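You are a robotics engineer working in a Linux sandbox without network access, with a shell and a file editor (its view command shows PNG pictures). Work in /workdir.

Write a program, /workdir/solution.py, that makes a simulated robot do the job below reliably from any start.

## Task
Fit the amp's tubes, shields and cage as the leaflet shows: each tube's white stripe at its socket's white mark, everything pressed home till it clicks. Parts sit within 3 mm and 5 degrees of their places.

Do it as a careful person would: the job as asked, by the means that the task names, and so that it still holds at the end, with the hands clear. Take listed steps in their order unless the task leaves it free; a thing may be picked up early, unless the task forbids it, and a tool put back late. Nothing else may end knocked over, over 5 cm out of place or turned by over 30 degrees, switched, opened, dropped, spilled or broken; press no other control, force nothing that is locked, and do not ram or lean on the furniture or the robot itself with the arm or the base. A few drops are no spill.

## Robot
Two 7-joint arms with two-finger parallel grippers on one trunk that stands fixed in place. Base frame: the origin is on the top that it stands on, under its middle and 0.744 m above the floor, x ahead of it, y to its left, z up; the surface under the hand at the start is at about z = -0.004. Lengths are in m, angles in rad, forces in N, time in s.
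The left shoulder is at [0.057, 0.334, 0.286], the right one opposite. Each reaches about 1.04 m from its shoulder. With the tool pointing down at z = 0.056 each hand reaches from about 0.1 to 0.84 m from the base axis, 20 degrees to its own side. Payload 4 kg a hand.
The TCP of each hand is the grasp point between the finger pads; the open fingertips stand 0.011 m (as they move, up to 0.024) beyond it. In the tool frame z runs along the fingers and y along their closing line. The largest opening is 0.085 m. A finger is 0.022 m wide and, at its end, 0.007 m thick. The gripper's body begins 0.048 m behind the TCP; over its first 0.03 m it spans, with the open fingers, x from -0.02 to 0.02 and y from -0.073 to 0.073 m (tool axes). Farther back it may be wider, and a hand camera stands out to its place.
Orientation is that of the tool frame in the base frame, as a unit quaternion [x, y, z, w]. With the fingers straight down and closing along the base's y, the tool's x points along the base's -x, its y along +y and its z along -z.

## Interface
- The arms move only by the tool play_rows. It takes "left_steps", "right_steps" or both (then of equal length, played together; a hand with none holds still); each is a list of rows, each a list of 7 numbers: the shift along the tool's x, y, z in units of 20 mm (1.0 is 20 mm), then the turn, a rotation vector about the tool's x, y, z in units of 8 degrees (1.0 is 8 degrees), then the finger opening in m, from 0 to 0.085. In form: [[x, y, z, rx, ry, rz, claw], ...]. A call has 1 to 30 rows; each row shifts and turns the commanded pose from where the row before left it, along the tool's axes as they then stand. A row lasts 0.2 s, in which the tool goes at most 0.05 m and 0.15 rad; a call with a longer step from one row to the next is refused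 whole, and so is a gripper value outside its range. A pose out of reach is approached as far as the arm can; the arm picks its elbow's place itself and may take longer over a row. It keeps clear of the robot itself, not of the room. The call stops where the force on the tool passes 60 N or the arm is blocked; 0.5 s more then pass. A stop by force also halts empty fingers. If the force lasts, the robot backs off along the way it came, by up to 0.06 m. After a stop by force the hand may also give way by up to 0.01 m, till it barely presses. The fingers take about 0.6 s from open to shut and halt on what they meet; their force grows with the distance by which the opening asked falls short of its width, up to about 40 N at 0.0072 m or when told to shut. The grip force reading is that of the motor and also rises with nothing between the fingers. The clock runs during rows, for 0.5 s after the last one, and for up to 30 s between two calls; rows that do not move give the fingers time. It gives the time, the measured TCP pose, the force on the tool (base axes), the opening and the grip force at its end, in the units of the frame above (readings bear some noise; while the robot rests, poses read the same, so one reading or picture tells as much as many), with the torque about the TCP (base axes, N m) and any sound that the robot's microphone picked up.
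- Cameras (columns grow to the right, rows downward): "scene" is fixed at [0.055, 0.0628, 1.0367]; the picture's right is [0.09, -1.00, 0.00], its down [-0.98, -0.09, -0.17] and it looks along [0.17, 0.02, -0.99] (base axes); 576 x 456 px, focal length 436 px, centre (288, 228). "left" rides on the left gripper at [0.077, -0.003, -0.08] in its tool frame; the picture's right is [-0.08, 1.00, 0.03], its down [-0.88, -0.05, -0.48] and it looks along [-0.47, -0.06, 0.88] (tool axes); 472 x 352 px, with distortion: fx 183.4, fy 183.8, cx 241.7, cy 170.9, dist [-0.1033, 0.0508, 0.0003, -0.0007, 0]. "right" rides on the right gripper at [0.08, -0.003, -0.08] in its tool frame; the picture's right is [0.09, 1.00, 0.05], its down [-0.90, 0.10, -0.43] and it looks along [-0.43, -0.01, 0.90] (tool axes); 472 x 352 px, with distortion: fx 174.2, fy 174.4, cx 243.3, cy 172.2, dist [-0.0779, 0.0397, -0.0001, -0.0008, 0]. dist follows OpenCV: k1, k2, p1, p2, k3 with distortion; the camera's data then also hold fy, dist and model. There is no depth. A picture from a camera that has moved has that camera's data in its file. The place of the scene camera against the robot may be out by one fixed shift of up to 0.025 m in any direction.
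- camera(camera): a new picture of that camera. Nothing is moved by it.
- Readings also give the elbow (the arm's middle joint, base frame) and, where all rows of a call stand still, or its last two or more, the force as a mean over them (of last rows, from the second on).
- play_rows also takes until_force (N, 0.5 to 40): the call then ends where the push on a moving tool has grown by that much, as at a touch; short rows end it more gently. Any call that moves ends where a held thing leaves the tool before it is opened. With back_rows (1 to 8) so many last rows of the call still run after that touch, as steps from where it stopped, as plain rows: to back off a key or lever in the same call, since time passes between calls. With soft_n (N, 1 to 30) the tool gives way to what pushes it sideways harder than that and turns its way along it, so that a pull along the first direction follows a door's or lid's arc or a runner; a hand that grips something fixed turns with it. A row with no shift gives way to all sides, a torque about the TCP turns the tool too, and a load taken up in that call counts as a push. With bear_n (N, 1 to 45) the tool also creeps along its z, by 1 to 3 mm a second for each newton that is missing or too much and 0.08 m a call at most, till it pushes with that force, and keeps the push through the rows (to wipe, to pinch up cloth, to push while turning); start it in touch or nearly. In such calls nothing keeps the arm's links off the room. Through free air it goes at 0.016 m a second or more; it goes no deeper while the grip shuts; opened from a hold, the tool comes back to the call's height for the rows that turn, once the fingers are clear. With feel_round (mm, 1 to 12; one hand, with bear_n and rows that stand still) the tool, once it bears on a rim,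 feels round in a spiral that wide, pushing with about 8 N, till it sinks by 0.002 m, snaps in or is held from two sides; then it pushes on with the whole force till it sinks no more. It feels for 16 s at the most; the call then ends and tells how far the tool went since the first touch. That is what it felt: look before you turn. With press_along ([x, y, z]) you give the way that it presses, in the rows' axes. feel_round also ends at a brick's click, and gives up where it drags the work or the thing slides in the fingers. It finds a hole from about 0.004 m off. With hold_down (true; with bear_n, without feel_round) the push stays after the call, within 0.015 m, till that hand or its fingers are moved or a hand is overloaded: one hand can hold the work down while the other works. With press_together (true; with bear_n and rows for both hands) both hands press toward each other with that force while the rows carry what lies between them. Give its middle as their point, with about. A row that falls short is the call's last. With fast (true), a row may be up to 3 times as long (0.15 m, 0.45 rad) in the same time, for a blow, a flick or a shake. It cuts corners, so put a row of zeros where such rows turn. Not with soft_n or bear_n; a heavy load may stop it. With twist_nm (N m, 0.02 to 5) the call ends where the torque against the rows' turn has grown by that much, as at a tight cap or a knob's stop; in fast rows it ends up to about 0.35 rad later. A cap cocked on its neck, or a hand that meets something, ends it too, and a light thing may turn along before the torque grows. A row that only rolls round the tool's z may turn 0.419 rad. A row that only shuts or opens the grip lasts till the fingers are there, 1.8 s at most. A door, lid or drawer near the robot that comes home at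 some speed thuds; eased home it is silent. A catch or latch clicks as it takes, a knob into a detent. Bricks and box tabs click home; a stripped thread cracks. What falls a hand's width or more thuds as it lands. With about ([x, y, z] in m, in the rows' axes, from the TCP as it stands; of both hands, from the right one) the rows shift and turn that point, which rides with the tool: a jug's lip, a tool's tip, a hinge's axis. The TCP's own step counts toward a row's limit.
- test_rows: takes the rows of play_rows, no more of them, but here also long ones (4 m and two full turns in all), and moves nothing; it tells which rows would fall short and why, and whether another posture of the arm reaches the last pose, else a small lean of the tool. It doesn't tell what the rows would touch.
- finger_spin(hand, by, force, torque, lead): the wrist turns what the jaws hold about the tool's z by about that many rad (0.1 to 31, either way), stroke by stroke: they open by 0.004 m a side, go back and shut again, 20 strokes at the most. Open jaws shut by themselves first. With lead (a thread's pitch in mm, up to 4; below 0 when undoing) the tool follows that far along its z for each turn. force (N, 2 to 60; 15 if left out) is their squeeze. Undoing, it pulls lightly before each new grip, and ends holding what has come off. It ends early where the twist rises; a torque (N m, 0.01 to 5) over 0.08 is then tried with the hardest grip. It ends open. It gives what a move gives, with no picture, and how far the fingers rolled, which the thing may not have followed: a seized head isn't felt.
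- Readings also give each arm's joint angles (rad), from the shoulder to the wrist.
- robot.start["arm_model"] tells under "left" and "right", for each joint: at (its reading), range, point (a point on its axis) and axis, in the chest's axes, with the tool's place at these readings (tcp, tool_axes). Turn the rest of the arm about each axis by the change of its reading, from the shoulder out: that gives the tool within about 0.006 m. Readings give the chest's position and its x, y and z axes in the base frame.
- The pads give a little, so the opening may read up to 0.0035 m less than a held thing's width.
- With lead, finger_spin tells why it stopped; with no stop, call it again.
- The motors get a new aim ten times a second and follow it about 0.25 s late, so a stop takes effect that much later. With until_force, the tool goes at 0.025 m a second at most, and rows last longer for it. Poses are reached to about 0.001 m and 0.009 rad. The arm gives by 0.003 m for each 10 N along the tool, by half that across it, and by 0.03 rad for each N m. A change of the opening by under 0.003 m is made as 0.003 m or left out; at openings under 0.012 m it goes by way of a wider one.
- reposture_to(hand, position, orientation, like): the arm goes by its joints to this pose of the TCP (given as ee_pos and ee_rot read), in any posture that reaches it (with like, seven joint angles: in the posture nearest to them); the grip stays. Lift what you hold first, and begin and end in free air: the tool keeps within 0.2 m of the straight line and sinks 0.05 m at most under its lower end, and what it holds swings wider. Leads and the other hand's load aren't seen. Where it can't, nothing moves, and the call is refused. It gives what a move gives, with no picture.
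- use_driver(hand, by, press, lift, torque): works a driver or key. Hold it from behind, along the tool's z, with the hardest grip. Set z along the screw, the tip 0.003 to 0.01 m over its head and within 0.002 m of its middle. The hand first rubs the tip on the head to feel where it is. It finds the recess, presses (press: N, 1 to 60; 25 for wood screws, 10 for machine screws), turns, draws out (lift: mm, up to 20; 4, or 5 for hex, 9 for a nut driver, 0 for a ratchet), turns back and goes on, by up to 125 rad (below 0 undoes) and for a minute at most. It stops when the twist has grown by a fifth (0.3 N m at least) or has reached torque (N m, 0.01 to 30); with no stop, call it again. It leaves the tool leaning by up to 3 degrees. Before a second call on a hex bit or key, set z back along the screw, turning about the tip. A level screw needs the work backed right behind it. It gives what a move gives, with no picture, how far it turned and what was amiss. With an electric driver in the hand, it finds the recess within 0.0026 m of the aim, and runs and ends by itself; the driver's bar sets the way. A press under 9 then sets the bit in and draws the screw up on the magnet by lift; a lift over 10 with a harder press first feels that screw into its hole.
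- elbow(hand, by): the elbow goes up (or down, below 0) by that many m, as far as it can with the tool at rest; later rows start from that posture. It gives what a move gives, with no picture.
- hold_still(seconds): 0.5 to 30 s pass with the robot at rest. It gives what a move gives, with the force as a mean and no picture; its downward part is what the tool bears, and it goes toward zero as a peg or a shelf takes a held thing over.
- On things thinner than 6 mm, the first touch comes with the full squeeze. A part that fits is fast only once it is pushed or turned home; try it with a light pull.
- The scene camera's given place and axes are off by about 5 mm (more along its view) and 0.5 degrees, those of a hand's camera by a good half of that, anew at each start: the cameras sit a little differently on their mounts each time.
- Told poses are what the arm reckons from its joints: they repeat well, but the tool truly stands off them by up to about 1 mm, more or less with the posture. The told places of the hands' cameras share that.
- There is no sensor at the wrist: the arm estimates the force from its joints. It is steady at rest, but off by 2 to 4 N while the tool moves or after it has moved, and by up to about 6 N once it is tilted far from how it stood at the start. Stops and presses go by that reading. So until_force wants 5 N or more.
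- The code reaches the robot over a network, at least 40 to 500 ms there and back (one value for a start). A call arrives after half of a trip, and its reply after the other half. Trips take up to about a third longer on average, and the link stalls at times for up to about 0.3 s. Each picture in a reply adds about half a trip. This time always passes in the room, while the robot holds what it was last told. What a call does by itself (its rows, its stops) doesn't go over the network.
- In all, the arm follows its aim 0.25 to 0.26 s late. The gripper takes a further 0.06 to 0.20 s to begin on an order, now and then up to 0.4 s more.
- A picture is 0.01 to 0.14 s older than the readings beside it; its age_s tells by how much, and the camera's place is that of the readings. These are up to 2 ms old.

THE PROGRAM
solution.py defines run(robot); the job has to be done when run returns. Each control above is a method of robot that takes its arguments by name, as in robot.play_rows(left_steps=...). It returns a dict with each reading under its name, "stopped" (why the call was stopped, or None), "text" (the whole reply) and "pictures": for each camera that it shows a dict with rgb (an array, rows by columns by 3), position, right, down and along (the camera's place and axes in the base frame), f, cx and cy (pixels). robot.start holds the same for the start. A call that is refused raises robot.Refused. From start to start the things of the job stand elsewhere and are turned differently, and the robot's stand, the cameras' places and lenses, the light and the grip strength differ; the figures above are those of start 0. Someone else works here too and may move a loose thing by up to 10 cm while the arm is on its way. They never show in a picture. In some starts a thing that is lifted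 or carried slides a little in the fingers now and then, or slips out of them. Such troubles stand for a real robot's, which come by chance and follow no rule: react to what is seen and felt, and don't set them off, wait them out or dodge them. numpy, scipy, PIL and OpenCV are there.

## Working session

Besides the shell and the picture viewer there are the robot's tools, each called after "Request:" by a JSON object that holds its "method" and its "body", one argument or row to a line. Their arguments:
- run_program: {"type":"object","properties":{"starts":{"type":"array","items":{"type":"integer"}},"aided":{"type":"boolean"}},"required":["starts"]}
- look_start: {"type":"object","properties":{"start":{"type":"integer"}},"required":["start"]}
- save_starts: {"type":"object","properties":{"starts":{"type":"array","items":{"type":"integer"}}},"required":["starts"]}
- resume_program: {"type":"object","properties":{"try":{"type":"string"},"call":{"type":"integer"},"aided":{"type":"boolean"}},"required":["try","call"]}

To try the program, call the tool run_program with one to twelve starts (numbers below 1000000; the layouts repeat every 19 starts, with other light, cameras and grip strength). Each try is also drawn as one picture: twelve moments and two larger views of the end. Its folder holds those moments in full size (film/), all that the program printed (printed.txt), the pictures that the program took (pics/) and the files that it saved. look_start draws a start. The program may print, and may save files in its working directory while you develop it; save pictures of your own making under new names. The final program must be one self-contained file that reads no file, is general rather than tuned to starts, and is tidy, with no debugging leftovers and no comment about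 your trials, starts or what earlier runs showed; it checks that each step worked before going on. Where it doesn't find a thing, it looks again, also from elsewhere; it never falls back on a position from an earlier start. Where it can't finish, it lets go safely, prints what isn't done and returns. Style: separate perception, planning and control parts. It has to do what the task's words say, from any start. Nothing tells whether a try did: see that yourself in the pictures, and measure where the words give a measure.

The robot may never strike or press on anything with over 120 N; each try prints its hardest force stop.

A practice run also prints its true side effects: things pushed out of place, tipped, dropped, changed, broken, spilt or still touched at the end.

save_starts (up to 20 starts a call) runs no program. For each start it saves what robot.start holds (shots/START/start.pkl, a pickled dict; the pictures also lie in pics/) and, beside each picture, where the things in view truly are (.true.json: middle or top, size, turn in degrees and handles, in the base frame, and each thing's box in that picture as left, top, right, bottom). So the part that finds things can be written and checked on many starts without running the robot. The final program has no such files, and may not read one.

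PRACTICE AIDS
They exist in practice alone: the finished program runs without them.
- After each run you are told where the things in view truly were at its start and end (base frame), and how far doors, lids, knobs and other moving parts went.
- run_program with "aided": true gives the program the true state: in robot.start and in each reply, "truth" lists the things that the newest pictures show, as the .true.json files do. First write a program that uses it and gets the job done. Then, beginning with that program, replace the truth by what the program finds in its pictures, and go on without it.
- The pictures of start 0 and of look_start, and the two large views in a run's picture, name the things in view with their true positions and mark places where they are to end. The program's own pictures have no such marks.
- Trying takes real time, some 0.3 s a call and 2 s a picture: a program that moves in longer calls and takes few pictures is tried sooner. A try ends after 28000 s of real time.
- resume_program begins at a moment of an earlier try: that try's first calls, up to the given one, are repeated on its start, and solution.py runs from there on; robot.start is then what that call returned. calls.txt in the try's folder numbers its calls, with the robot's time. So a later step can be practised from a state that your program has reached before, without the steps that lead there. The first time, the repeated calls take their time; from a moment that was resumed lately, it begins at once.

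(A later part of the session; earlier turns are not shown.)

View /workdir/v/a.png

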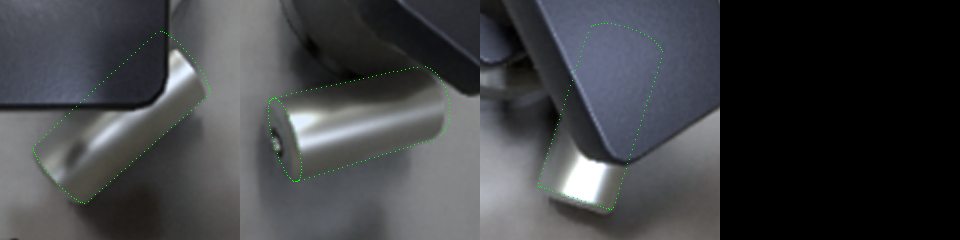

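```bash
cd /workdir && ls && ls dev src && wc -l src/*
```

```text
__pycache__
dev
pics
runs
shots
solution.py
src
start0
v
dev:
__pycache__
bench_0.pkl
bench_1.pkl
bench_10.pkl
bench_11.pkl
bench_12.pkl
bench_13.pkl
bench_14.pkl
bench_15.pkl
bench_16.pkl
bench_17.pkl
bench_18.pkl
bench_2.pkl
bench_20.pkl
bench_22.pkl
bench_28.pkl
bench_3.pkl
bench_4.pkl
bench_5.pkl
bench_6.pkl
bench_7.pkl
bench_8.pkl
bench_9.pkl
cal.pkl
dir.pkl
dir2.pkl
e1.py
e2.py
e3.py
ends2.pkl
exp_base.py
extra_drop.py
extra_x.py
final.py
final_033.py
fit.txt
fits.pkl
flats.pkl
harness.py
lg.sh
m1.py
m10.py
m11.py
m12.py
m13.py
m14.py
m15.py
m16.py
m17.py
m2.py
m3.py
m4.py
m5.py
m6.py
m7.py
m8.py
m9.py
mk.sh
mkbench.py
mont.py
names.py
pics.py
plans.pkl
refs.pkl
rep.py
s1.py
s2.py
s3.py
s4.py
s5.py
seq.py
sheet.py
sol.py
stripes.pkl
sur.pkl
surveys.py
t_arm.py
t_cal.py
t_dir.py
t_dir2.py
t_ends.py
t_ends2.py
t_ends3.py
t_ex.py
t_ex2.py
t_ex3.py
t_fall.py
t_fit.py
t_flip.py
t_follow.py
t_hover.py
t_job_old.py
t_leaf.py
t_lean.py
t_load.py
t_load2.py
t_meet.py
t_offer.py
t_pick.py
t_rate.py
t_re.py
t_ref.py
t_show.py
t_sing.py
t_slide.py
t_spot.py
t_stand.py
t_stripe.py
t_stripe2.py
t_stripe3.py
t_stripe4.py
t_stripe5.py
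t_sur.py
t_watch.py
t_yaw.py
util.py
x_shove.py
yaw.pkl

src:
a_head.py
b_kit.py
c_view.py
cc_edges.py
d_amp.py
e_parts.py
f_bench.py
g_held.py
m_arm.py
n_world.py
p_grasp.py
q_shove.py
r_body.py
s_scout.py
t_hands.py
u_job.py
   145 src/a_head.py
   151 src/b_kit.py
   150 src/c_view.py
   158 src/cc_edges.py
   105 src/d_amp.py
   246 src/e_parts.py
   343 src/f_bench.py
   132 src/g_held.py
   106 src/m_arm.py
   279 src/n_world.py
   284 src/p_grasp.py
   171 src/q_shove.py
   141 src/r_body.py
   187 src/s_scout.py
   409 src/t_hands.py
    86 src/u_job.py
  3093 total
```

```bash
cd /workdir && cat src/p_grasp.py
```

```text
# ======================================================================================
# Planning: grasps, handovers and seats
# ======================================================================================

OPEN, EMPTY = 0.085, 0.0008
TOP_GRIP = 0.028
CAGE_WALL = 0.003


@dataclass
class Grasp:
    """A tool pose with the jaws' opening before they shut and the width that they should then hold."""
    tool: np.ndarray
    opening: float
    width: float
    cost: float = 0.0
    hand: str = None
    posture: np.ndarray = None

    @property
    def approach(self):
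        return self.tool @ pose(EZ * -0.07)

    @property
    def backhand(self):
        """From 0 to 1: how far the wrist has to go behind the robot's mast, where ways are narrow."""
        return ramp(carry(self.tool, EZ * -0.38)[0], 0.03, -0.05)

    def moved(self, matrix):
        return replace(self, tool=matrix @ self.tool)


def is_top_hold(part):
    """Whether a part, given in the tool frame, is held by its top."""
    return part.axis[2] < -0.85 and part.middle[2] > PADS[2]


def jaws_at(tips, forward, closing, width):
    """Both tool poses that put the middle between the fingertips at a point."""
    tool = pose(tips - forward * fingertip(width), axes_from(forward, np.cross(closing, forward)))
    return tool, tool @ spin(np.pi)


def top_grasps(part, rolls):
    width = 2 * part.kind.top_radius * part.scale
    tips = carry(part.frame, EZ * (part.length - TOP_GRIP))
    for roll in [0.0] if part.kind is CAGE else rolls:
        for tool in jaws_at(tips, -part.axis, part.frame[:3, :3] @ heading(roll), width):
            for play, cost in ((0.022, 0), (0.01, 0.6)):
                yield Grasp(tool, width + play, width, cost)


def side_grasps(part):
    """Grasps across a round part that leave its top free for the other hand."""
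    down = axes_from(part.axis, -EZ)[:, 0]
    highest = part.length - TOP_GRIP - 0.016
    rolls = (0, 12, -12, 24, -24, 36, -36) if part.is_lying else range(-180, 180, 20)
    for height, roll, pitch, depth in grid((0.017, 0.0225, 0.029, 0.046), rolls,
                                           (-15, 0, 15, 30, 45, 60), (0.01, 0.007, 0.0045)):
        if height * part.scale > highest:
            continue
        width = 2 * part.scale * (part.kind.radius if height < 0.04 else part.kind.top_radius)
        across = turn(part.axis * np.radians(roll)) @ down
        forward = np.cos(np.radians(pitch)) * across + np.sin(np.radians(pitch)) * part.axis
        cost = part.is_lying * abs(roll) / 30 + abs(pitch - 5) / 40 + 20 * abs(height - 0.0225) + 250 * (0.01 - depth)
        for tool in jaws_at(part.point(EZ * height) + depth * forward, forward, np.cross(across, part.axis), width):
            camera_in_way = 0.7 * (tool[:3, 0] @ part.axis > 0)
            for play, tight in ((0.018, 0), (0.009, 0.4), (0.004, 1.2)):
                yield Grasp(tool, width + play, width, cost + camera_in_way + tight)


def wall_grasps(cage):
    """Pinches of a wall at the cage's open end, the inner finger passing under the next wall's edge."""
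    half = cage.corners[1]
    for up, side in ((EX, EY), (-EX, EY), (EY, EX), (-EY, EX)):
        for sign, pitch in grid((-1, 1), np.radians((35, 45, 60, 90))):
            forward, under = np.sin(pitch) * EZ - np.cos(pitch) * up, -np.cos(pitch) * EZ - np.sin(pitch) * up
            corner = up * (half - CAGE_WALL) + sign * side * (half - CAGE_WALL / 2)
            tips = corner + 0.0145 * under + 0.029 * cage.scale * forward
            for tool in jaws_at(tips, forward, side, CAGE_WALL):
                cost = abs(pitch - 0.8) + 0.3 * (tool[:3, 0] @ under < 0)
                yield Grasp(cage.frame @ tool, 0.022, CAGE_WALL, cost)


def grasps_of(part):
    """The grasps of a loose part that come from above."""
    if part.is_standing:
        grasps = top_grasps(part, FLATS[FLATS < np.pi])
    else:
        grasps = wall_grasps(part) if part.kind is CAGE else side_grasps(part)
    return [grasp for grasp in grasps if grasp.tool[2, 2] < -0.45]


def shunning(grasps, tried):
    """The grasps, with a surcharge on those that are much like one already tried."""
    return [replace(grasp, cost=grasp.cost + sum(np.linalg.norm((grasp.tool - old.tool) * [1, 1, 1, 15]) < 0.4
                                                 for old in tried)) for grasp in grasps]


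def clear_grasps(grasps, solids, camera, motions=(), least=0.0008):
    """The grasps for which the hand has room, also through the motions; the best first."""
    groups, clear = {}, []
    for grasp in grasps:
        groups.setdefault(grasp.opening, []).append(grasp)
    for opening, group in groups.items():
        tools, balls = np.array([grasp.tool for grasp in group]), hand_balls(opening, camera[:3, 3])
        stages = [tools @ pose(EZ * -back) for back in (-0.001, 0.015, 0.04, 0.07)] + [m @ tools for m in motions]
        gaps = np.full(len(tools), 0.01)
        for stage in stages:
            if (left := gaps > least).any():
                gaps[left] = np.minimum(gaps[left], gap_to_solids(place_balls(stage[left], balls), solids, 0.01))
        clear += [replace(grasp, cost=grasp.cost + 500 * max(0.0035 - gap, 0) + 3 * grasp.backhand)
                  for grasp, gap in zip(group, gaps) if gap > least]
    return sorted(clear, key=lambda grasp: grasp.cost)


def reachable(mover, tools, tries=3):
    """The best posture for the first tool pose from which the arm can follow the others, and its effort."""
    postures, efforts = mover.options(tools[0])
    for posture, effort in list(zip(postures, efforts))[:tries]:
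        if len(tools) == 1 or mover.follow(posture, tools[1:]) is not None:
            return posture, effort
    return None, np.inf


def plan_grasp(grasps, stances, solids, motions=(), least=0.0008):
    """The best of the grasps that an arm can reach, lead through the motions and lift; or None.

    Earlier stances are preferred. The other arm is taken to be out of the way.
    """
    best, tried = None, set()
    for rank, (hand, stance) in enumerate(stances.items()):
        clear = clear_grasps(grasps, solids + [s.column() for s in stances.values()], stance.camera, motions, least)
        if not clear:
            break
        mover = Mover(stance, stances[other(hand)], solids, NO_BALLS)
        for grasp in clear:
            if best is not None and grasp.cost + 0.7 * rank > best.cost - 0.3:
                break
            key = (hand, *np.round(grasp.tool[:3, :3], 2).ravel(), *np.round(grasp.tool[:3, 3] / 0.04))
            if key not in tried:
                tried.add(key)
                path = [grasp.approach, grasp.tool] + [motion @ grasp.tool for motion in motions]
                posture, effort = reachable(mover, path + [pose(EZ * 0.07) @ path[-1]])
                cost = grasp.cost + 0.7 * rank + 0.1 * effort
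                if posture is not None and (best is None or cost < best.cost):
                    best = replace(grasp, cost=cost, hand=hand, posture=posture)
    return best


def part_balls(part):
    """Balls that cover a part."""
    if part.kind is CAGE:
        centres, radius = part.point(grid([0], np.linspace(-0.042, 0.042, 4), np.linspace(0.016, 0.09, 4))), 0.033
    else:
        centres, radius = part.point(grid([0], [0], np.linspace(0.01, part.kind.length - 0.01, 5))), part.radius + 0.002
    return np.column_stack([centres, np.full(len(centres), radius)])


def base_grasps(tube):
    """Grasps from above across a tube's base, with the pads on flats."""
    width, ways = 2 * tube.radius, heading(FLATS) @ tube.frame[:3, :3].T
    for across in sorted(ways, key=lambda way: way[2])[:5:2]:
        tips = tube.point(EZ * tube.kind.anchor) + 0.01 * across
        for tool in jaws_at(tips, across, np.cross(across, tube.axis), width):
            yield Grasp(tool, width + 0.018, width, float(tool[:3, 0] @ tube.axis > 0))


def receiving_grasps(part, giver_tool):
    """Grasps of a held part's top, or of its base if the top is taken.

    Jaws that cross the giver's straighten the part and come first.
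    """
    if is_top_hold(part.moved(inverse(giver_tool))):
        return list(base_grasps(part))
    closing = part.frame[:3, :3].T @ giver_tool[:3, 1]
    grasps = top_grasps(part, np.arctan2(closing[1], closing[0]) + np.array([np.pi / 2, 0]))
    return [replace(grasp, cost=abs(grasp.tool[:3, 1] @ giver_tool[:3, 1])) for grasp in grasps if not grasp.cost]


def plan_receipt(part, giver, taker, solids):
    """How the taker gets at the part that the giver holds as it stands, or None."""
    giver_tool = giver.arm.forward(giver.posture)[2][0]
    mover = Mover(replace(taker, width=2 * part.radius + 0.022), replace(giver, load=NO_BALLS), solids)
    found = []
    for grasp in receiving_grasps(part, giver_tool):
        if mover.hand_gaps(np.array([grasp.tool, grasp.approach])).min() > 0.002:
            posture, effort = reachable(mover, [grasp.approach, grasp.tool], 2)
            if posture is not None:
                found.append(replace(grasp, cost=grasp.cost + 0.3 * effort, posture=posture))
    return min(found, key=lambda grasp: grasp.cost, default=None)


def plan_handovers(held, giver, taker, solids, bench_height, swings):
    """Tool poses and postures in which the giver can offer its part: low, and in front of the amp.

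    The taker gets at the part also if that swings between the pads by any of the given angles.
    """
    top_hand, downward = (giver, EX) if is_top_hold(held) else (taker, EZ)
    side, mover, offers = np.sign(top_hand.arm.shoulder[1]), Mover(giver, taker, solids), []
    for x, y, z, azimuth, elevation, roll in grid((0.21, 0.27, 0.33), (-0.16, -0.08, 0), (0.15, 0.21, 0.28),
                                                  (90, 65), (10, 40, 70), (0, 40, -40, 90, -90)):
        axis = bearing(side * np.radians(azimuth), np.radians(elevation))
        axes = axes_from(axis, -EZ) @ turn(EZ * np.radians(roll)) @ axes_from(held.axis, downward).T
        tool = pose([x, side * y, bench_height + z] - axes @ held.middle, axes)
        offers.append((8 * x + 10 * z + abs(roll) / 60 + abs(elevation - 25) / 60, tool))
    gaps = mover.hand_gaps(np.array([tool for _, tool in offers]))
    for _, tool in sorted((offer for offer, gap in zip(offers, gaps) if gap > 0.03), key=lambda offer: offer[0]):
        reach = receiving_grasps(held.moved(tool), tool)[0]
        if not (giver.arm.has_room_for(tool @ pose(EZ * -0.06)) and taker.arm.has_room_for(reach.approach)):
            continue
        body = np.array([(0, 0, -back, 0.075) for back in (0.08, 0.16, 0.24)])
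        if gap_to_solids(place_balls(reach.tool, body), solids)[0] < 0.01:
            continue
        posture, _ = reachable(mover, [tool, tool @ pose(EZ * -0.06)], 2)
        swung = (held.moved(tool @ expm(pivot(PADS, EY * angle))) for angle in swings)
        if (posture is not None and all(plan_receipt(p, replace(giver, posture=posture), taker, solids) for p in swung)
                and mover.route(posture)):
            yield tool, posture


def plan_showings(held, holder, watcher, solids, bench_height):
    """Poses in which the holder can turn its part a full turn before the watcher's camera.

    Yields a tool pose with its posture for each of the two; the holder's last joint is wound back.
    """
    side, mover = np.sign(watcher.arm.shoulder[1]), Mover(holder, watcher, solids)
    distance = {CAGE: 0.21, SHIELD: 0.15}.get(held.kind, 0.125)
    for z, y, x, elevation, azimuth in grid((0.09, 0.14, 0.2), (0.04, -0.03, -0.1), (0.21, 0.27),
                                            (45, 65), (70, 110, 40)):
        foot = np.array([x, side * y, bench_height + z])
        axes = axes_from(bearing(side * np.radians(azimuth), -np.radians(elevation)), EZ)
        tool = pose(foot, axes) @ pose(EZ * -held.frame[2, 3])
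        turning = np.array([tool @ spin(angle) for angle in angles_to(360, 30)])
        postures = [posture for posture in mover.options(tool, 0.03)[0] if posture[5] > 0.6]
        if not postures or mover.hand_gaps(turning).min() < 0.025:
            continue
        posture = np.append(postures[0][:6], np.copysign(2.79, holder.posture[6]))
        tool = tool @ spin(holder.arm.signs[6] * (posture[6] - postures[0][6]))
        wide = mover.hand[mover.hand[:, 3] > 0.0095]
        sweep = np.vstack([replace(holder, posture=posture).balls(), place_balls(turning, wide).reshape(-1, 4)])
        offsets = [(distance + more) * axes @ bearing(np.radians(around), np.radians(ahead))
                   for more, ahead, around in grid((0, 0.025), (0, 15), (0, 35, -35))]
        target = foot - 0.025 * axes[:, 2]
        for view in Mover(watcher, holder, solids, sweep).viewpoints(target, offsets, range(0, 360, 30))[:1]:
            if mover.route(posture) and Mover(watcher, replace(holder, posture=posture), solids).route(view[1]):
                yield (tool, posture), view


def plan_placing(held, frames, rise, mover):
    """The tool pose that puts a held part at one of the frames, and the posture for a rise above it."""
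    found = []
    for frame in frames:
        tool = frame @ inverse(held.frame)
        above = pose(EZ * rise) @ tool
        if mover.hand_gaps(above[None])[0] > 0.003:
            posture, effort = reachable(mover, [above, pose(EZ * -0.012) @ tool])
            if posture is not None:
                found.append((effort, tool, posture))
    return min(found, key=lambda option: option[0])[1:] if found else None


def plan_put_downs(held, bench, stance, partner):
    """Tool poses that rest a held part on a free spot, and the postures above them.

    A part held by its top is stood up, a tube in the holder; any other is laid down.
    """
    amp, upright = bench.amp, is_top_hold(held)
    in_holder = upright and held.kind.is_tube and bench.holder is not None
    spots = grid(np.arange(0.2, 0.5, 0.03), np.arange(-0.39, 0.4, 0.03), [amp.bench])
    spots = carry(bench.holder, amp.scale * HOLDER_HOLES) if in_holder else spots
    level = axes_from(held.axis, -EZ)
    solids = replace(bench, holder=None if in_holder else bench.holder).solids()
    mover = Mover(stance, partner, solids + room(bench, -0.04))
    corners = carry(held.frame, grid(*held.corners.T)) if held.kind is CAGE or upright else None
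    for spot in sorted(spots, key=lambda spot: np.linalg.norm(spot - stance.arm.shoulder * [0, 0.7, 0] - 0.3 * EX)):
        for angle in angles_to(360, 45):
            axes = (turn(EZ * angle) if upright else axes_from(heading(angle), EZ)) @ level.T
            height = held.radius if corners is None else -((corners - held.middle) @ axes[2]).min()
            tool = pose(spot + EZ * height - axes @ held.middle, axes)
            if mover.hand_gaps(tool[None])[0] > 0.008:
                posture, _ = reachable(mover, [pose(EZ * 0.07) @ tool, tool])
                if posture is not None:
                    yield tool, posture
```

```bash
cd /workdir && cat src/t_hands.py
```

```text
# ======================================================================================
# Control: handling the parts
# ======================================================================================

EASY_GRASP, FIRM = 2.5, 22
SLIDE, SAFE_ROLL = 0.001, np.radians(4.5)
SPOTS = np.vstack([np.zeros(3), 0.0012 * heading(angles_to(360, 60)),
                   np.zeros(3), 0.0023 * heading(angles_to(360, 36))])


class Handler:
    """Picks, passes and seats one part at a time.

    `held` is given in the tool frame of `hand`; `sight` is that hand's view of it when it was last measured.
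    `has_slid` tells if it slid since it was inspected. After `patience` more setbacks it is put down and taken anew.
    """

    def __init__(self, body, scout):
        self.body, self.scout = body, scout
        self.hand = self.held = self.sight = None
        self.has_slid, self.patience = False, 0
        self.holder_shift, self.tried = np.zeros(3), []

    def hold(self, hand, part):
        if hand != self.hand:
            self.sight, self.patience = None, 5 if hand and is_top_hold(part) else 3
        self.hand, self.held = hand, part
        self.body.loads = {name: part_balls(part) if name == hand else NO_BALLS for name in HANDS}

    def let_go(self, play):
        """Opens the holding hand a little and draws it back along its fingers."""
        body, hand = self.body, self.hand
        body.grip(hand, body.width(hand) + play)
        self.hold(None, None)
        body.back_off(hand)

    def reach_in(self, hand, grasp):
        """Moves the open jaws from the approach round a thing and shuts them; backs out if that fails."""
        body = self.body
        stopped = (body.glide(hand, grasp.approach)
                   or body.glide(hand, grasp.tool @ pose(EZ * -0.05))
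                   or body.glide(hand, grasp.tool, 0.004, until_force=9))
        short = -(inverse(grasp.tool) @ body.tool(hand))[2, 3]
        note("reach", hand=hand, stopped=stopped, short=short, force=body.force(hand))  # DEV
        if not stopped or short < 0.005:
            width = body.grip(hand, 0)
            note("shut", hand=hand, width=width, expected=grasp.width, force=body.force(hand))  # DEV
            if max(grasp.width - 0.0045, EMPTY) < width < grasp.width + 0.004:
                return
        body.grip(hand, grasp.opening)
        body.glide(hand, grasp.approach, 0.012)
        raise Setback(f"the {hand} hand did not get its grip")

    # ---- from the bench

    def grasp_for(self, part):
        return plan_grasp(shunning(grasps_of(part), self.tried), self.body.stances(hands_for(part.middle)),
                          self.scout.solids(part, 0))

    def go_to(self, grasp):
        self.scout.park(other(grasp.hand))
        self.body.grip(grasp.hand, grasp.opening)
        self.scout.travel(grasp.hand, grasp.approach, grasp.posture)

    def pick(self, kind):
        """Lifts the handiest loose part of a kind, after making room round it if need be."""
        body, scout = self.body, self.scout
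        choices = {part: self.grasp_for(part) for part in scout.bench.loose if part.kind is kind}
        if not choices:
            raise Setback(f"no {kind.name} is in sight")
        part = min(choices, key=lambda p: (choices[p].cost if choices[p] else 9) - 3 * p.score)
        for shoves in range(5):
            scout.examine(part)
            grasp = self.grasp_for(part)
            note("grasp", grasp=grasp, cost=grasp and grasp.cost, bench=scout.bench, part=part)  # DEV
            if grasp is not None and grasp.cost < EASY_GRASP + 0.4 * shoves:
                break
            shove = plan_shove(part, scout.bench, body.stances(hands_for(part.middle)), self.holder_shift)
            if shove is None:
                break
            self.shove(shove)
            grasp = None
        if grasp is None:
            raise Setback(f"there is no room to grasp the {kind.name}")
        self.tried.append(grasp)
        self.go_to(grasp)
        scout.confirm(part, grasp.hand)
        self.reach_in(grasp.hand, grasp)
        scout.bench.loose.remove(part)
        self.hold(grasp.hand, part.moved(inverse(body.aims[grasp.hand])))
        if stopped := body.glide(grasp.hand, pose(EZ * scout.bench.headroom(part)) @ grasp.tool, 0.012):
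            raise Setback(f"lifting the {kind.name} was stopped: {stopped}")

    def take_hold(self, shove):
        """Sets a hand to the thing that it is to slide."""
        body, grasp, hand = self.body, shove.grasp, shove.grasp.hand
        self.go_to(grasp)
        if shove.part is not None:
            self.scout.confirm(shove.part, hand)
        if shove.means == "grip":
            return self.reach_in(hand, grasp)
        if shove.means == "push":
            is_amiss = body.glide(hand, grasp.tool, 0.004, until_force=8)
        else:
            body.glide(hand, pose(EZ * 0.022) @ grasp.tool, 0.012)
            is_amiss = not body.glide(hand, pose(EZ * -0.012) @ grasp.tool, 0.002, until_force=6)
            body.shift(hand, EZ * -0.003)
        note("touch", amiss=is_amiss, height=body.tool(hand)[2, 3] - grasp.tool[2, 3], force=body.force(hand))  # DEV
        if is_amiss:
            body.back_off(hand)
            raise Setback(f"the fingertips missed their place at the {shove.part.kind.name}")

    def shove(self, shove):
        """Slides the holder or a part. Fingertips that press on the cage stir it, so that it follows their turn."""
        body, bench, hand, part = self.body, self.scout.bench, shove.grasp.hand, shove.part
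        self.take_hold(shove)
        start, aim = body.tool(hand), body.aims[hand]
        stations = [aim] + [motion @ aim for motion in shove.motions]
        path = [step for a, b in zip(stations, stations[1:]) for step in interpolate(a, b, 0.004, 0.025)]
        rise = 0.003 * (shove.means == "grip" and part is not None)
        stir = 0.005 * (shove.means == "press" and part.kind is CAGE)
        path = [pose(stir * heading(i) + rise * EZ) @ step for i, step in enumerate(path)] + path[-1:]
        stopped = (  # DEV
        body.play(hand, path, until_force=22)
        )  # DEV
        motion = on_level(body.tool(hand) @ inverse(start), start[:3, 3])
        note("shove", what=part and part.kind.name, means=shove.means, plan=(stations[-1] - aim)[:2, 3], turn=np.degrees(rotvec(shove.motions[-1][:3, :3])[2]), stopped=stopped, force=body.force(hand), went=body.tool(hand)[:3, 3] - start[:3, 3], views=[body.picture(hand)])  # DEV
        if shove.means == "grip":
            body.grip(hand, shove.grasp.opening)
        elif shove.means == "push":
            body.shift(hand, 0.005 * unit(stations[-2][:3, 3] - stations[-1][:3, 3]))
        else:
            body.shift(hand, EZ * 0.018, 0.004)
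        body.back_off(hand)
        if part is None:
            self.holder_shift += carry(motion, bench.holder[:3, 3]) - bench.holder[:3, 3] + rotvec(motion[:3, :3])
            bench.move_holder(motion)
        else:
            part.frame = motion @ part.frame

    # ---- between the hands

    def hand_over(self):
        """Passes the held part to the other hand, which takes it by its free end."""
        body, scout, giver, taker = self.body, self.scout, self.hand, other(self.hand)
        self.sight = None
        scout.park(taker)
        body.grip(taker, OPEN)
        offers = partial(plan_handovers, self.held, body.stance(giver), body.stance(taker), scout.solids(),
                         scout.bench.amp.bench)
        if (offer := body.choose(chain(offers((0.07, -0.07)), offers((0,))))) is None:
            raise Setback("the hands find no place to meet")
        scout.travel(giver, *offer)
        part = self.held.moved(body.tool(giver))
        way_in = receiving_grasps(part, body.tool(giver))[0].tool[:3, 2]
        round_axis = axes_from(-way_in, body.tool(giver)[:3, 2]) * (0.24 if part.kind is CAGE else 0.17)
        views = []
        for sign in (1, -1):
            bearings = np.radians(grid((35, 50, 65), (60 * sign, 90 * sign, 30 * sign)))
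            views += scout.look(taker, part.middle, [round_axis @ bearing(around, up) for up, around in bearings])
        self.refit_held(views + [body.picture(giver)])
        part = self.held.moved(body.tool(giver))
        grasp = plan_receipt(part, body.stance(giver), body.stance(taker), scout.solids())
        if grasp is None:
            raise Setback(f"the {taker} hand can't get at the {part.kind.name}")
        scout.travel(taker, grasp.approach, grasp.posture)
        self.refit_held(views + [body.picture(hand) for hand in HANDS])
        offered = self.held.moved(body.tool(giver))
        body.grip(taker, grasp.opening)
        self.reach_in(taker, grasp.moved(offered.frame @ inverse(part.frame)))
        self.let_go(0.018)
        self.hold(taker, offered.moved(inverse(body.aims[taker])))
        scout.park(giver)

    def regrip(self):
        """Takes the held tube anew, by its flats, while the other hand holds it."""
        self.hand_over()
        self.hand_over()
        self.inspect()

    def refit_held(self, views, least=SEEN_HELD):
        """Measures anew how the part is held. Gives the views in the holding hand's frame."""
        raw = views  # DEV
        before, views = self.held, [view.seen_from(self.hand) for view in views]
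        found = find_held(before, views)
        note("offer" if least == SEEN_HELD else "turned", hand=self.hand, part=self.held, found=found, views=raw, score=found.score, shift=found.middle - self.held.middle, both=DEBUG["held"])  # DEV
        if found.score < least:
            raise Setback(f"the {found.kind.name} is not seen in the hand")
        self.hold(self.hand, found)
        if found.axis @ before.axis < 0.9:
            raise Setback(f"the {found.kind.name} has swung round in the fingers")
        note("ends", value=top_evidence(found, views), both=DEBUG["ends"]) if found.kind is SHIELD else None  # DEV
        if found.kind is SHIELD and top_evidence(found, views) < -0.15:
            self.patience = 0
            raise Setback("the shield is held by the wrong end")
        return views

    def inspect(self):
        """Turns the held part before the other hand's camera to measure how it is held.

        Tells if it can be trusted to keep its turn between the pads.
        """
        body, scout, hand, watcher = self.body, self.scout, self.hand, other(self.hand)
        kind = self.held.kind
        scout.park(watcher)
        body.grip(watcher, OPEN)
        showing = body.choose(plan_showings(self.held, body.stance(hand), body.stance(watcher), scout.solids(),
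                                            scout.bench.amp.bench))
        if showing is None:
            raise Setback(f"there is no room to look at the {kind.name}")
        (tool, posture), viewpoint = showing
        scout.travel(hand, tool, posture)
        scout.travel(watcher, *viewpoint)
        sight, views = body.picture(hand).seen_from(hand), []
        for angle in angles_to(360, 40 if kind.is_tube else 60):
            body.roll(hand, tool, posture, -np.copysign(angle, posture[6]))
            views.append(body.picture(watcher))
        views = self.refit_held(views, FOUND)
        stripe = stripe_angle(self.held, [steadied(self.held, view) for view in views]) if kind.is_tube else 0.0
        note("inspect", hand=hand, part=self.held, foot=self.held.frame[:3, 3], axis=self.held.axis, stripe=stripe, ev=DEBUG.get("stripe"), at=tool[:3, 3], drift=np.abs(body.posture(hand) - posture)[:6].max())  # DEV
        if stripe is None:
            raise Setback(f"the stripe of the {kind.name} is not seen")
        found = fit_part(self.held, [slide(EZ * 0.004)], views + [sight] * 2, (), (1.0, 0.5, 0.25)).spun(stripe)
        may_roll = off_flats(found) if kind.is_tube else 0.0
        note("flats", off=np.degrees(may_roll), stripes=DEBUG.get("stripes")) if kind.is_tube else None  # DEV
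        self.hold(hand, found.spun(np.clip(may_roll, -SAFE_ROLL, SAFE_ROLL) / 2))
        self.sight, self.has_slid = sight, False
        scout.park(watcher)
        return abs(may_roll) < SAFE_ROLL

    def slid(self, view):
        slid = slid_by(self.held, self.sight, view.seen_from(self.hand))  # DEV
        note("hold", part=self.held, hand=self.hand, views=[view], slid=slid, match=DEBUG["slid"].max())  # DEV
        return slid_by(self.held, self.sight, view.seen_from(self.hand))

    def check_hold(self):
        """Makes sure that the part is still held as it was measured."""
        if abs(self.slid(self.body.picture(self.hand))) > SLIDE or self.body.width(self.hand) < self.held.radius:
            self.has_slid = True
            raise Setback(f"the {self.held.kind.name} has slid in the fingers")

    # ---- onto the amp

    def hover(self, seat):
        """Brings the held part over its seat. Gives the tool pose that seats it."""
        body, scout, hand, kind = self.body, self.scout, self.hand, seat.kind
        turns = angles_to(360, {SHIELD: 30, CAGE: 180}.get(kind, 360))
        rise = max(scout.bench.headroom(seat), 0.09)
        placing = plan_placing(self.held, [seat.frame @ spin(angle) for angle in turns], rise,
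                               body.mover(hand, scout.solids()))
        if placing is None:
            raise Setback(f"the {hand} arm can't reach the seat of the {kind.name}")
        tool, posture = placing
        scout.travel(hand, pose(EZ * rise) @ tool, posture)
        return tool

    def line_up(self, tool):
        """Has the other hand's camera look once more at a part that hangs above a tool pose. Gives the pose put right.

        The earlier measure is the finer one, and stands unless the part has slid since.
        """
        body, bench, hand, before = self.body, self.scout.bench, self.hand, self.held
        rise, goal = pose(EZ * (body.aims[hand][2, 3] - tool[2, 3])), tool @ before.frame
        views = self.scout.look_at_load(other(hand), before.moved(body.tool(hand)), body.stance(hand).sweep_to(tool))
        own = body.picture(hand)
        self.has_slid |= self.sight is None or abs(self.slid(own)) > SLIDE
        raw, was = views + [own], self.has_slid  # DEV
        self.sight = self.refit_held(views + [own], FOUND)[-1]
        self.has_slid |= len(views) > 0 and np.linalg.norm(self.held.frame[:2, 3] - before.frame[:2, 3]) > 0.003
        note("lineup", hand=hand, part=before, found=self.held, views=raw, count=len(views), slid=(was, self.has_slid), foot=self.held.frame[:3, 3] - before.frame[:3, 3], tilt=np.degrees(self.held.axis - before.axis)[:2], score=self.held.score, offset=socket_offset(own, bench.amp, len(bench.seated)), goal=Part(before.kind, 1, goal), bench=bench)  # DEV
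        if not self.has_slid:
            self.hold(hand, before)
            goal = pose(socket_offset(own, bench.amp, len(bench.seated))) @ goal
        tool = goal @ inverse(self.held.frame)
        body.glide(hand, rise @ tool)
        body.has_clicked = False
        return tool

    def insert(self, seat):
        """Lowers the held part onto its seat, presses it home and lets go."""
        body, scout, hand, kind = self.body, self.scout, self.hand, seat.kind
        tool = self.line_up(self.hover(seat))
        above, held = body.aims[hand], self.held
        try:
            body.glide(hand, pose(EZ * 0.018) @ tool, 0.005, until_force=7)
            self.check_hold()
            if (tool := self.lower(tool)) is None:
                self.check_hold()
                scout.is_amp_in_doubt = True
                raise Setback(f"the {kind.name} does not go onto its seat")
            force = self.press(hand, tool[2, 3] - 0.0025, 44)
            if not body.has_clicked:
                height = body.tool(hand)[2, 3] - tool[2, 3] - self.slid(body.picture(hand))
                if force < 10 or height > kind.lead_in + 0.002:
                    scout.is_amp_in_doubt = True
                    raise Setback(f"the {kind.name} has missed its seat")
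        except Setback:
            if not body.has_clicked:
                body.glide(hand, above, 0.01)
                raise
        regrasp = Grasp(body.aims[hand], body.width(hand) + 0.009, body.width(hand))
        self.let_go(0.009)
        if not body.has_clicked:
            self.press_top(hand, seat)
        if not body.has_clicked:
            body.grip(hand, regrasp.opening)
            self.reach_in(hand, regrasp)
            self.hold(hand, held)
            body.glide(hand, above, 0.01)
            raise Setback(f"the {kind.name} did not click home")
        scout.bench.seated.append(seat)
        scout.has_part_fallen = False

    def lower(self, tool):
        """Feels the way down to a tool pose, trying spots round it. Gives the pose where the part went in, or None.

        If no spot lies clearly deeper than the rest, the part may have slipped in from all of them.
        """
        def sink(spot):
            rise = body.aims[hand][2, 3] - tool[2, 3]
            body.glide(hand, pose(spot + EZ * rise) @ tool)
            body.glide(hand, pose(spot - EZ * 0.002) @ tool, 0.003, until_force=7)
            note("lower", spot=spot, height=body.tool(hand)[2, 3] - tool[2, 3], force=body.force(hand), click=body.has_clicked)  # DEV
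            return body.tool(hand)[2, 3] - tool[2, 3]

        body, hand, heights = self.body, self.hand, []
        limit, utmost = self.held.kind.lead_in + np.array([0, 0.0022])
        for spot in SPOTS:
            heights.append(sink(spot))
            if body.has_clicked or heights[-1] < limit:
                return pose(spot) @ tool
            if heights[-1] > 0.025:
                self.patience -= 2
                return None
            limit = np.clip(heights[-1] - 0.0025, limit, utmost)
            body.glide(hand, pose(spot + EZ * (heights[-1] + 0.004)) @ tool)
        spot = SPOTS[np.argmin(heights + 0.3 * np.linalg.norm(SPOTS, axis=1))]
        return pose(spot) @ tool if sink(spot) < utmost or body.has_clicked else None

    def press(self, hand, lowest, hardest):
        """Pushes down harder step by step, giving way sideways, until something has clicked and stands firm.

        Then eases off to a light push, and gives the hardest one.
        """
        body, pushes = self.body, []
        while len(pushes) < 16:
            force = body.force(hand)
            pushes.append(force[2])
            note("push", force=force, click=body.has_clicked, over=body.tool(hand)[2, 3] - lowest)  # DEV
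            if force[2] > (FIRM if body.has_clicked else hardest) or body.tool(hand)[2, 3] < lowest:
                break
            body.shift(hand, 0.00012 * force * [1, 1, 0] - 0.002 * EZ)
        note("pressed", pushes=np.round(pushes), click=body.has_clicked, force=force, over=body.tool(hand)[2, 3] - lowest)  # DEV
        body.shift(hand, EZ * max(body.tool(hand)[2, 3] - body.aims[hand][2, 3] - 0.002, 0))
        return max(pushes)

    def press_top(self, hand, seat):
        """Presses a part that stands loose on its seat with the fingertips, which can't slip on it."""
        body = self.body
        opening = 2 * seat.kind.top_radius * seat.scale - 0.021
        top = seat.point(EZ * seat.kind.length) + EZ * fingertip(opening)
        tool = pose(top, axes_from(-EZ, body.tool(hand)[:3, 0]))
        body.grip(hand, opening)
        body.glide(hand, pose(EZ * 0.02) @ tool)
        if body.glide(hand, pose(EZ * -0.008) @ tool, 0.003, until_force=7):
            self.press(hand, top[2] - 0.006, 48)
        body.back_off(hand)

    def put_down(self):
        """Sets the held part down where there is room."""
        body, scout, hand = self.body, self.scout, self.hand
        scout.park(other(hand))
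        place = body.choose(plan_put_downs(self.held, scout.bench, body.stance(hand), body.stance(other(hand))))
        if place is None:
            raise Setback(f"there is no room to put the {self.held.kind.name} down")
        tool, posture = place
        note("putdown", hand=hand, at=self.held.moved(tool).middle)  # DEV
        scout.travel(hand, pose(EZ * 0.07) @ tool, posture)
        if not scout.bench.in_holder(self.held.moved(tool)):
            body.glide(hand, pose(EZ * -0.008) @ tool, 0.003, until_force=6)
        else:
            self.stand_in_holder(tool)
        scout.bench.loose.append(self.held.moved(tool))
        self.let_go(0.014)
        body.grip(hand, OPEN)

    def stand_in_holder(self, tool):
        """Lowers the held tube until its pins are in the hole; on the hole's rim it would topple."""
        body, hand = self.body, self.hand
        tool, above = self.line_up(tool), body.aims[hand]
        if self.lower(tool) is None:
            body.glide(hand, above, 0.01)
            raise Setback(f"the {self.held.kind.name} does not go into the holder")

    def recover(self):
        """After a setback: finds out if the part is still held, and opens the hands that are empty."""
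        body = self.body
        self.patience -= 1
        if self.hand is not None and body.grip(self.hand, 0) < EMPTY:
            print(f"The {self.held.kind.name} has slipped out of the {self.hand} hand.")
            self.hold(None, None)
            self.scout.has_part_fallen = True
        if self.hand is None:
            self.scout.is_surveyed = False
        for hand in HANDS:
            if hand != self.hand:
                with suppress(Setback):
                    self.scout.park(hand)
                    body.grip(hand, OPEN)
```

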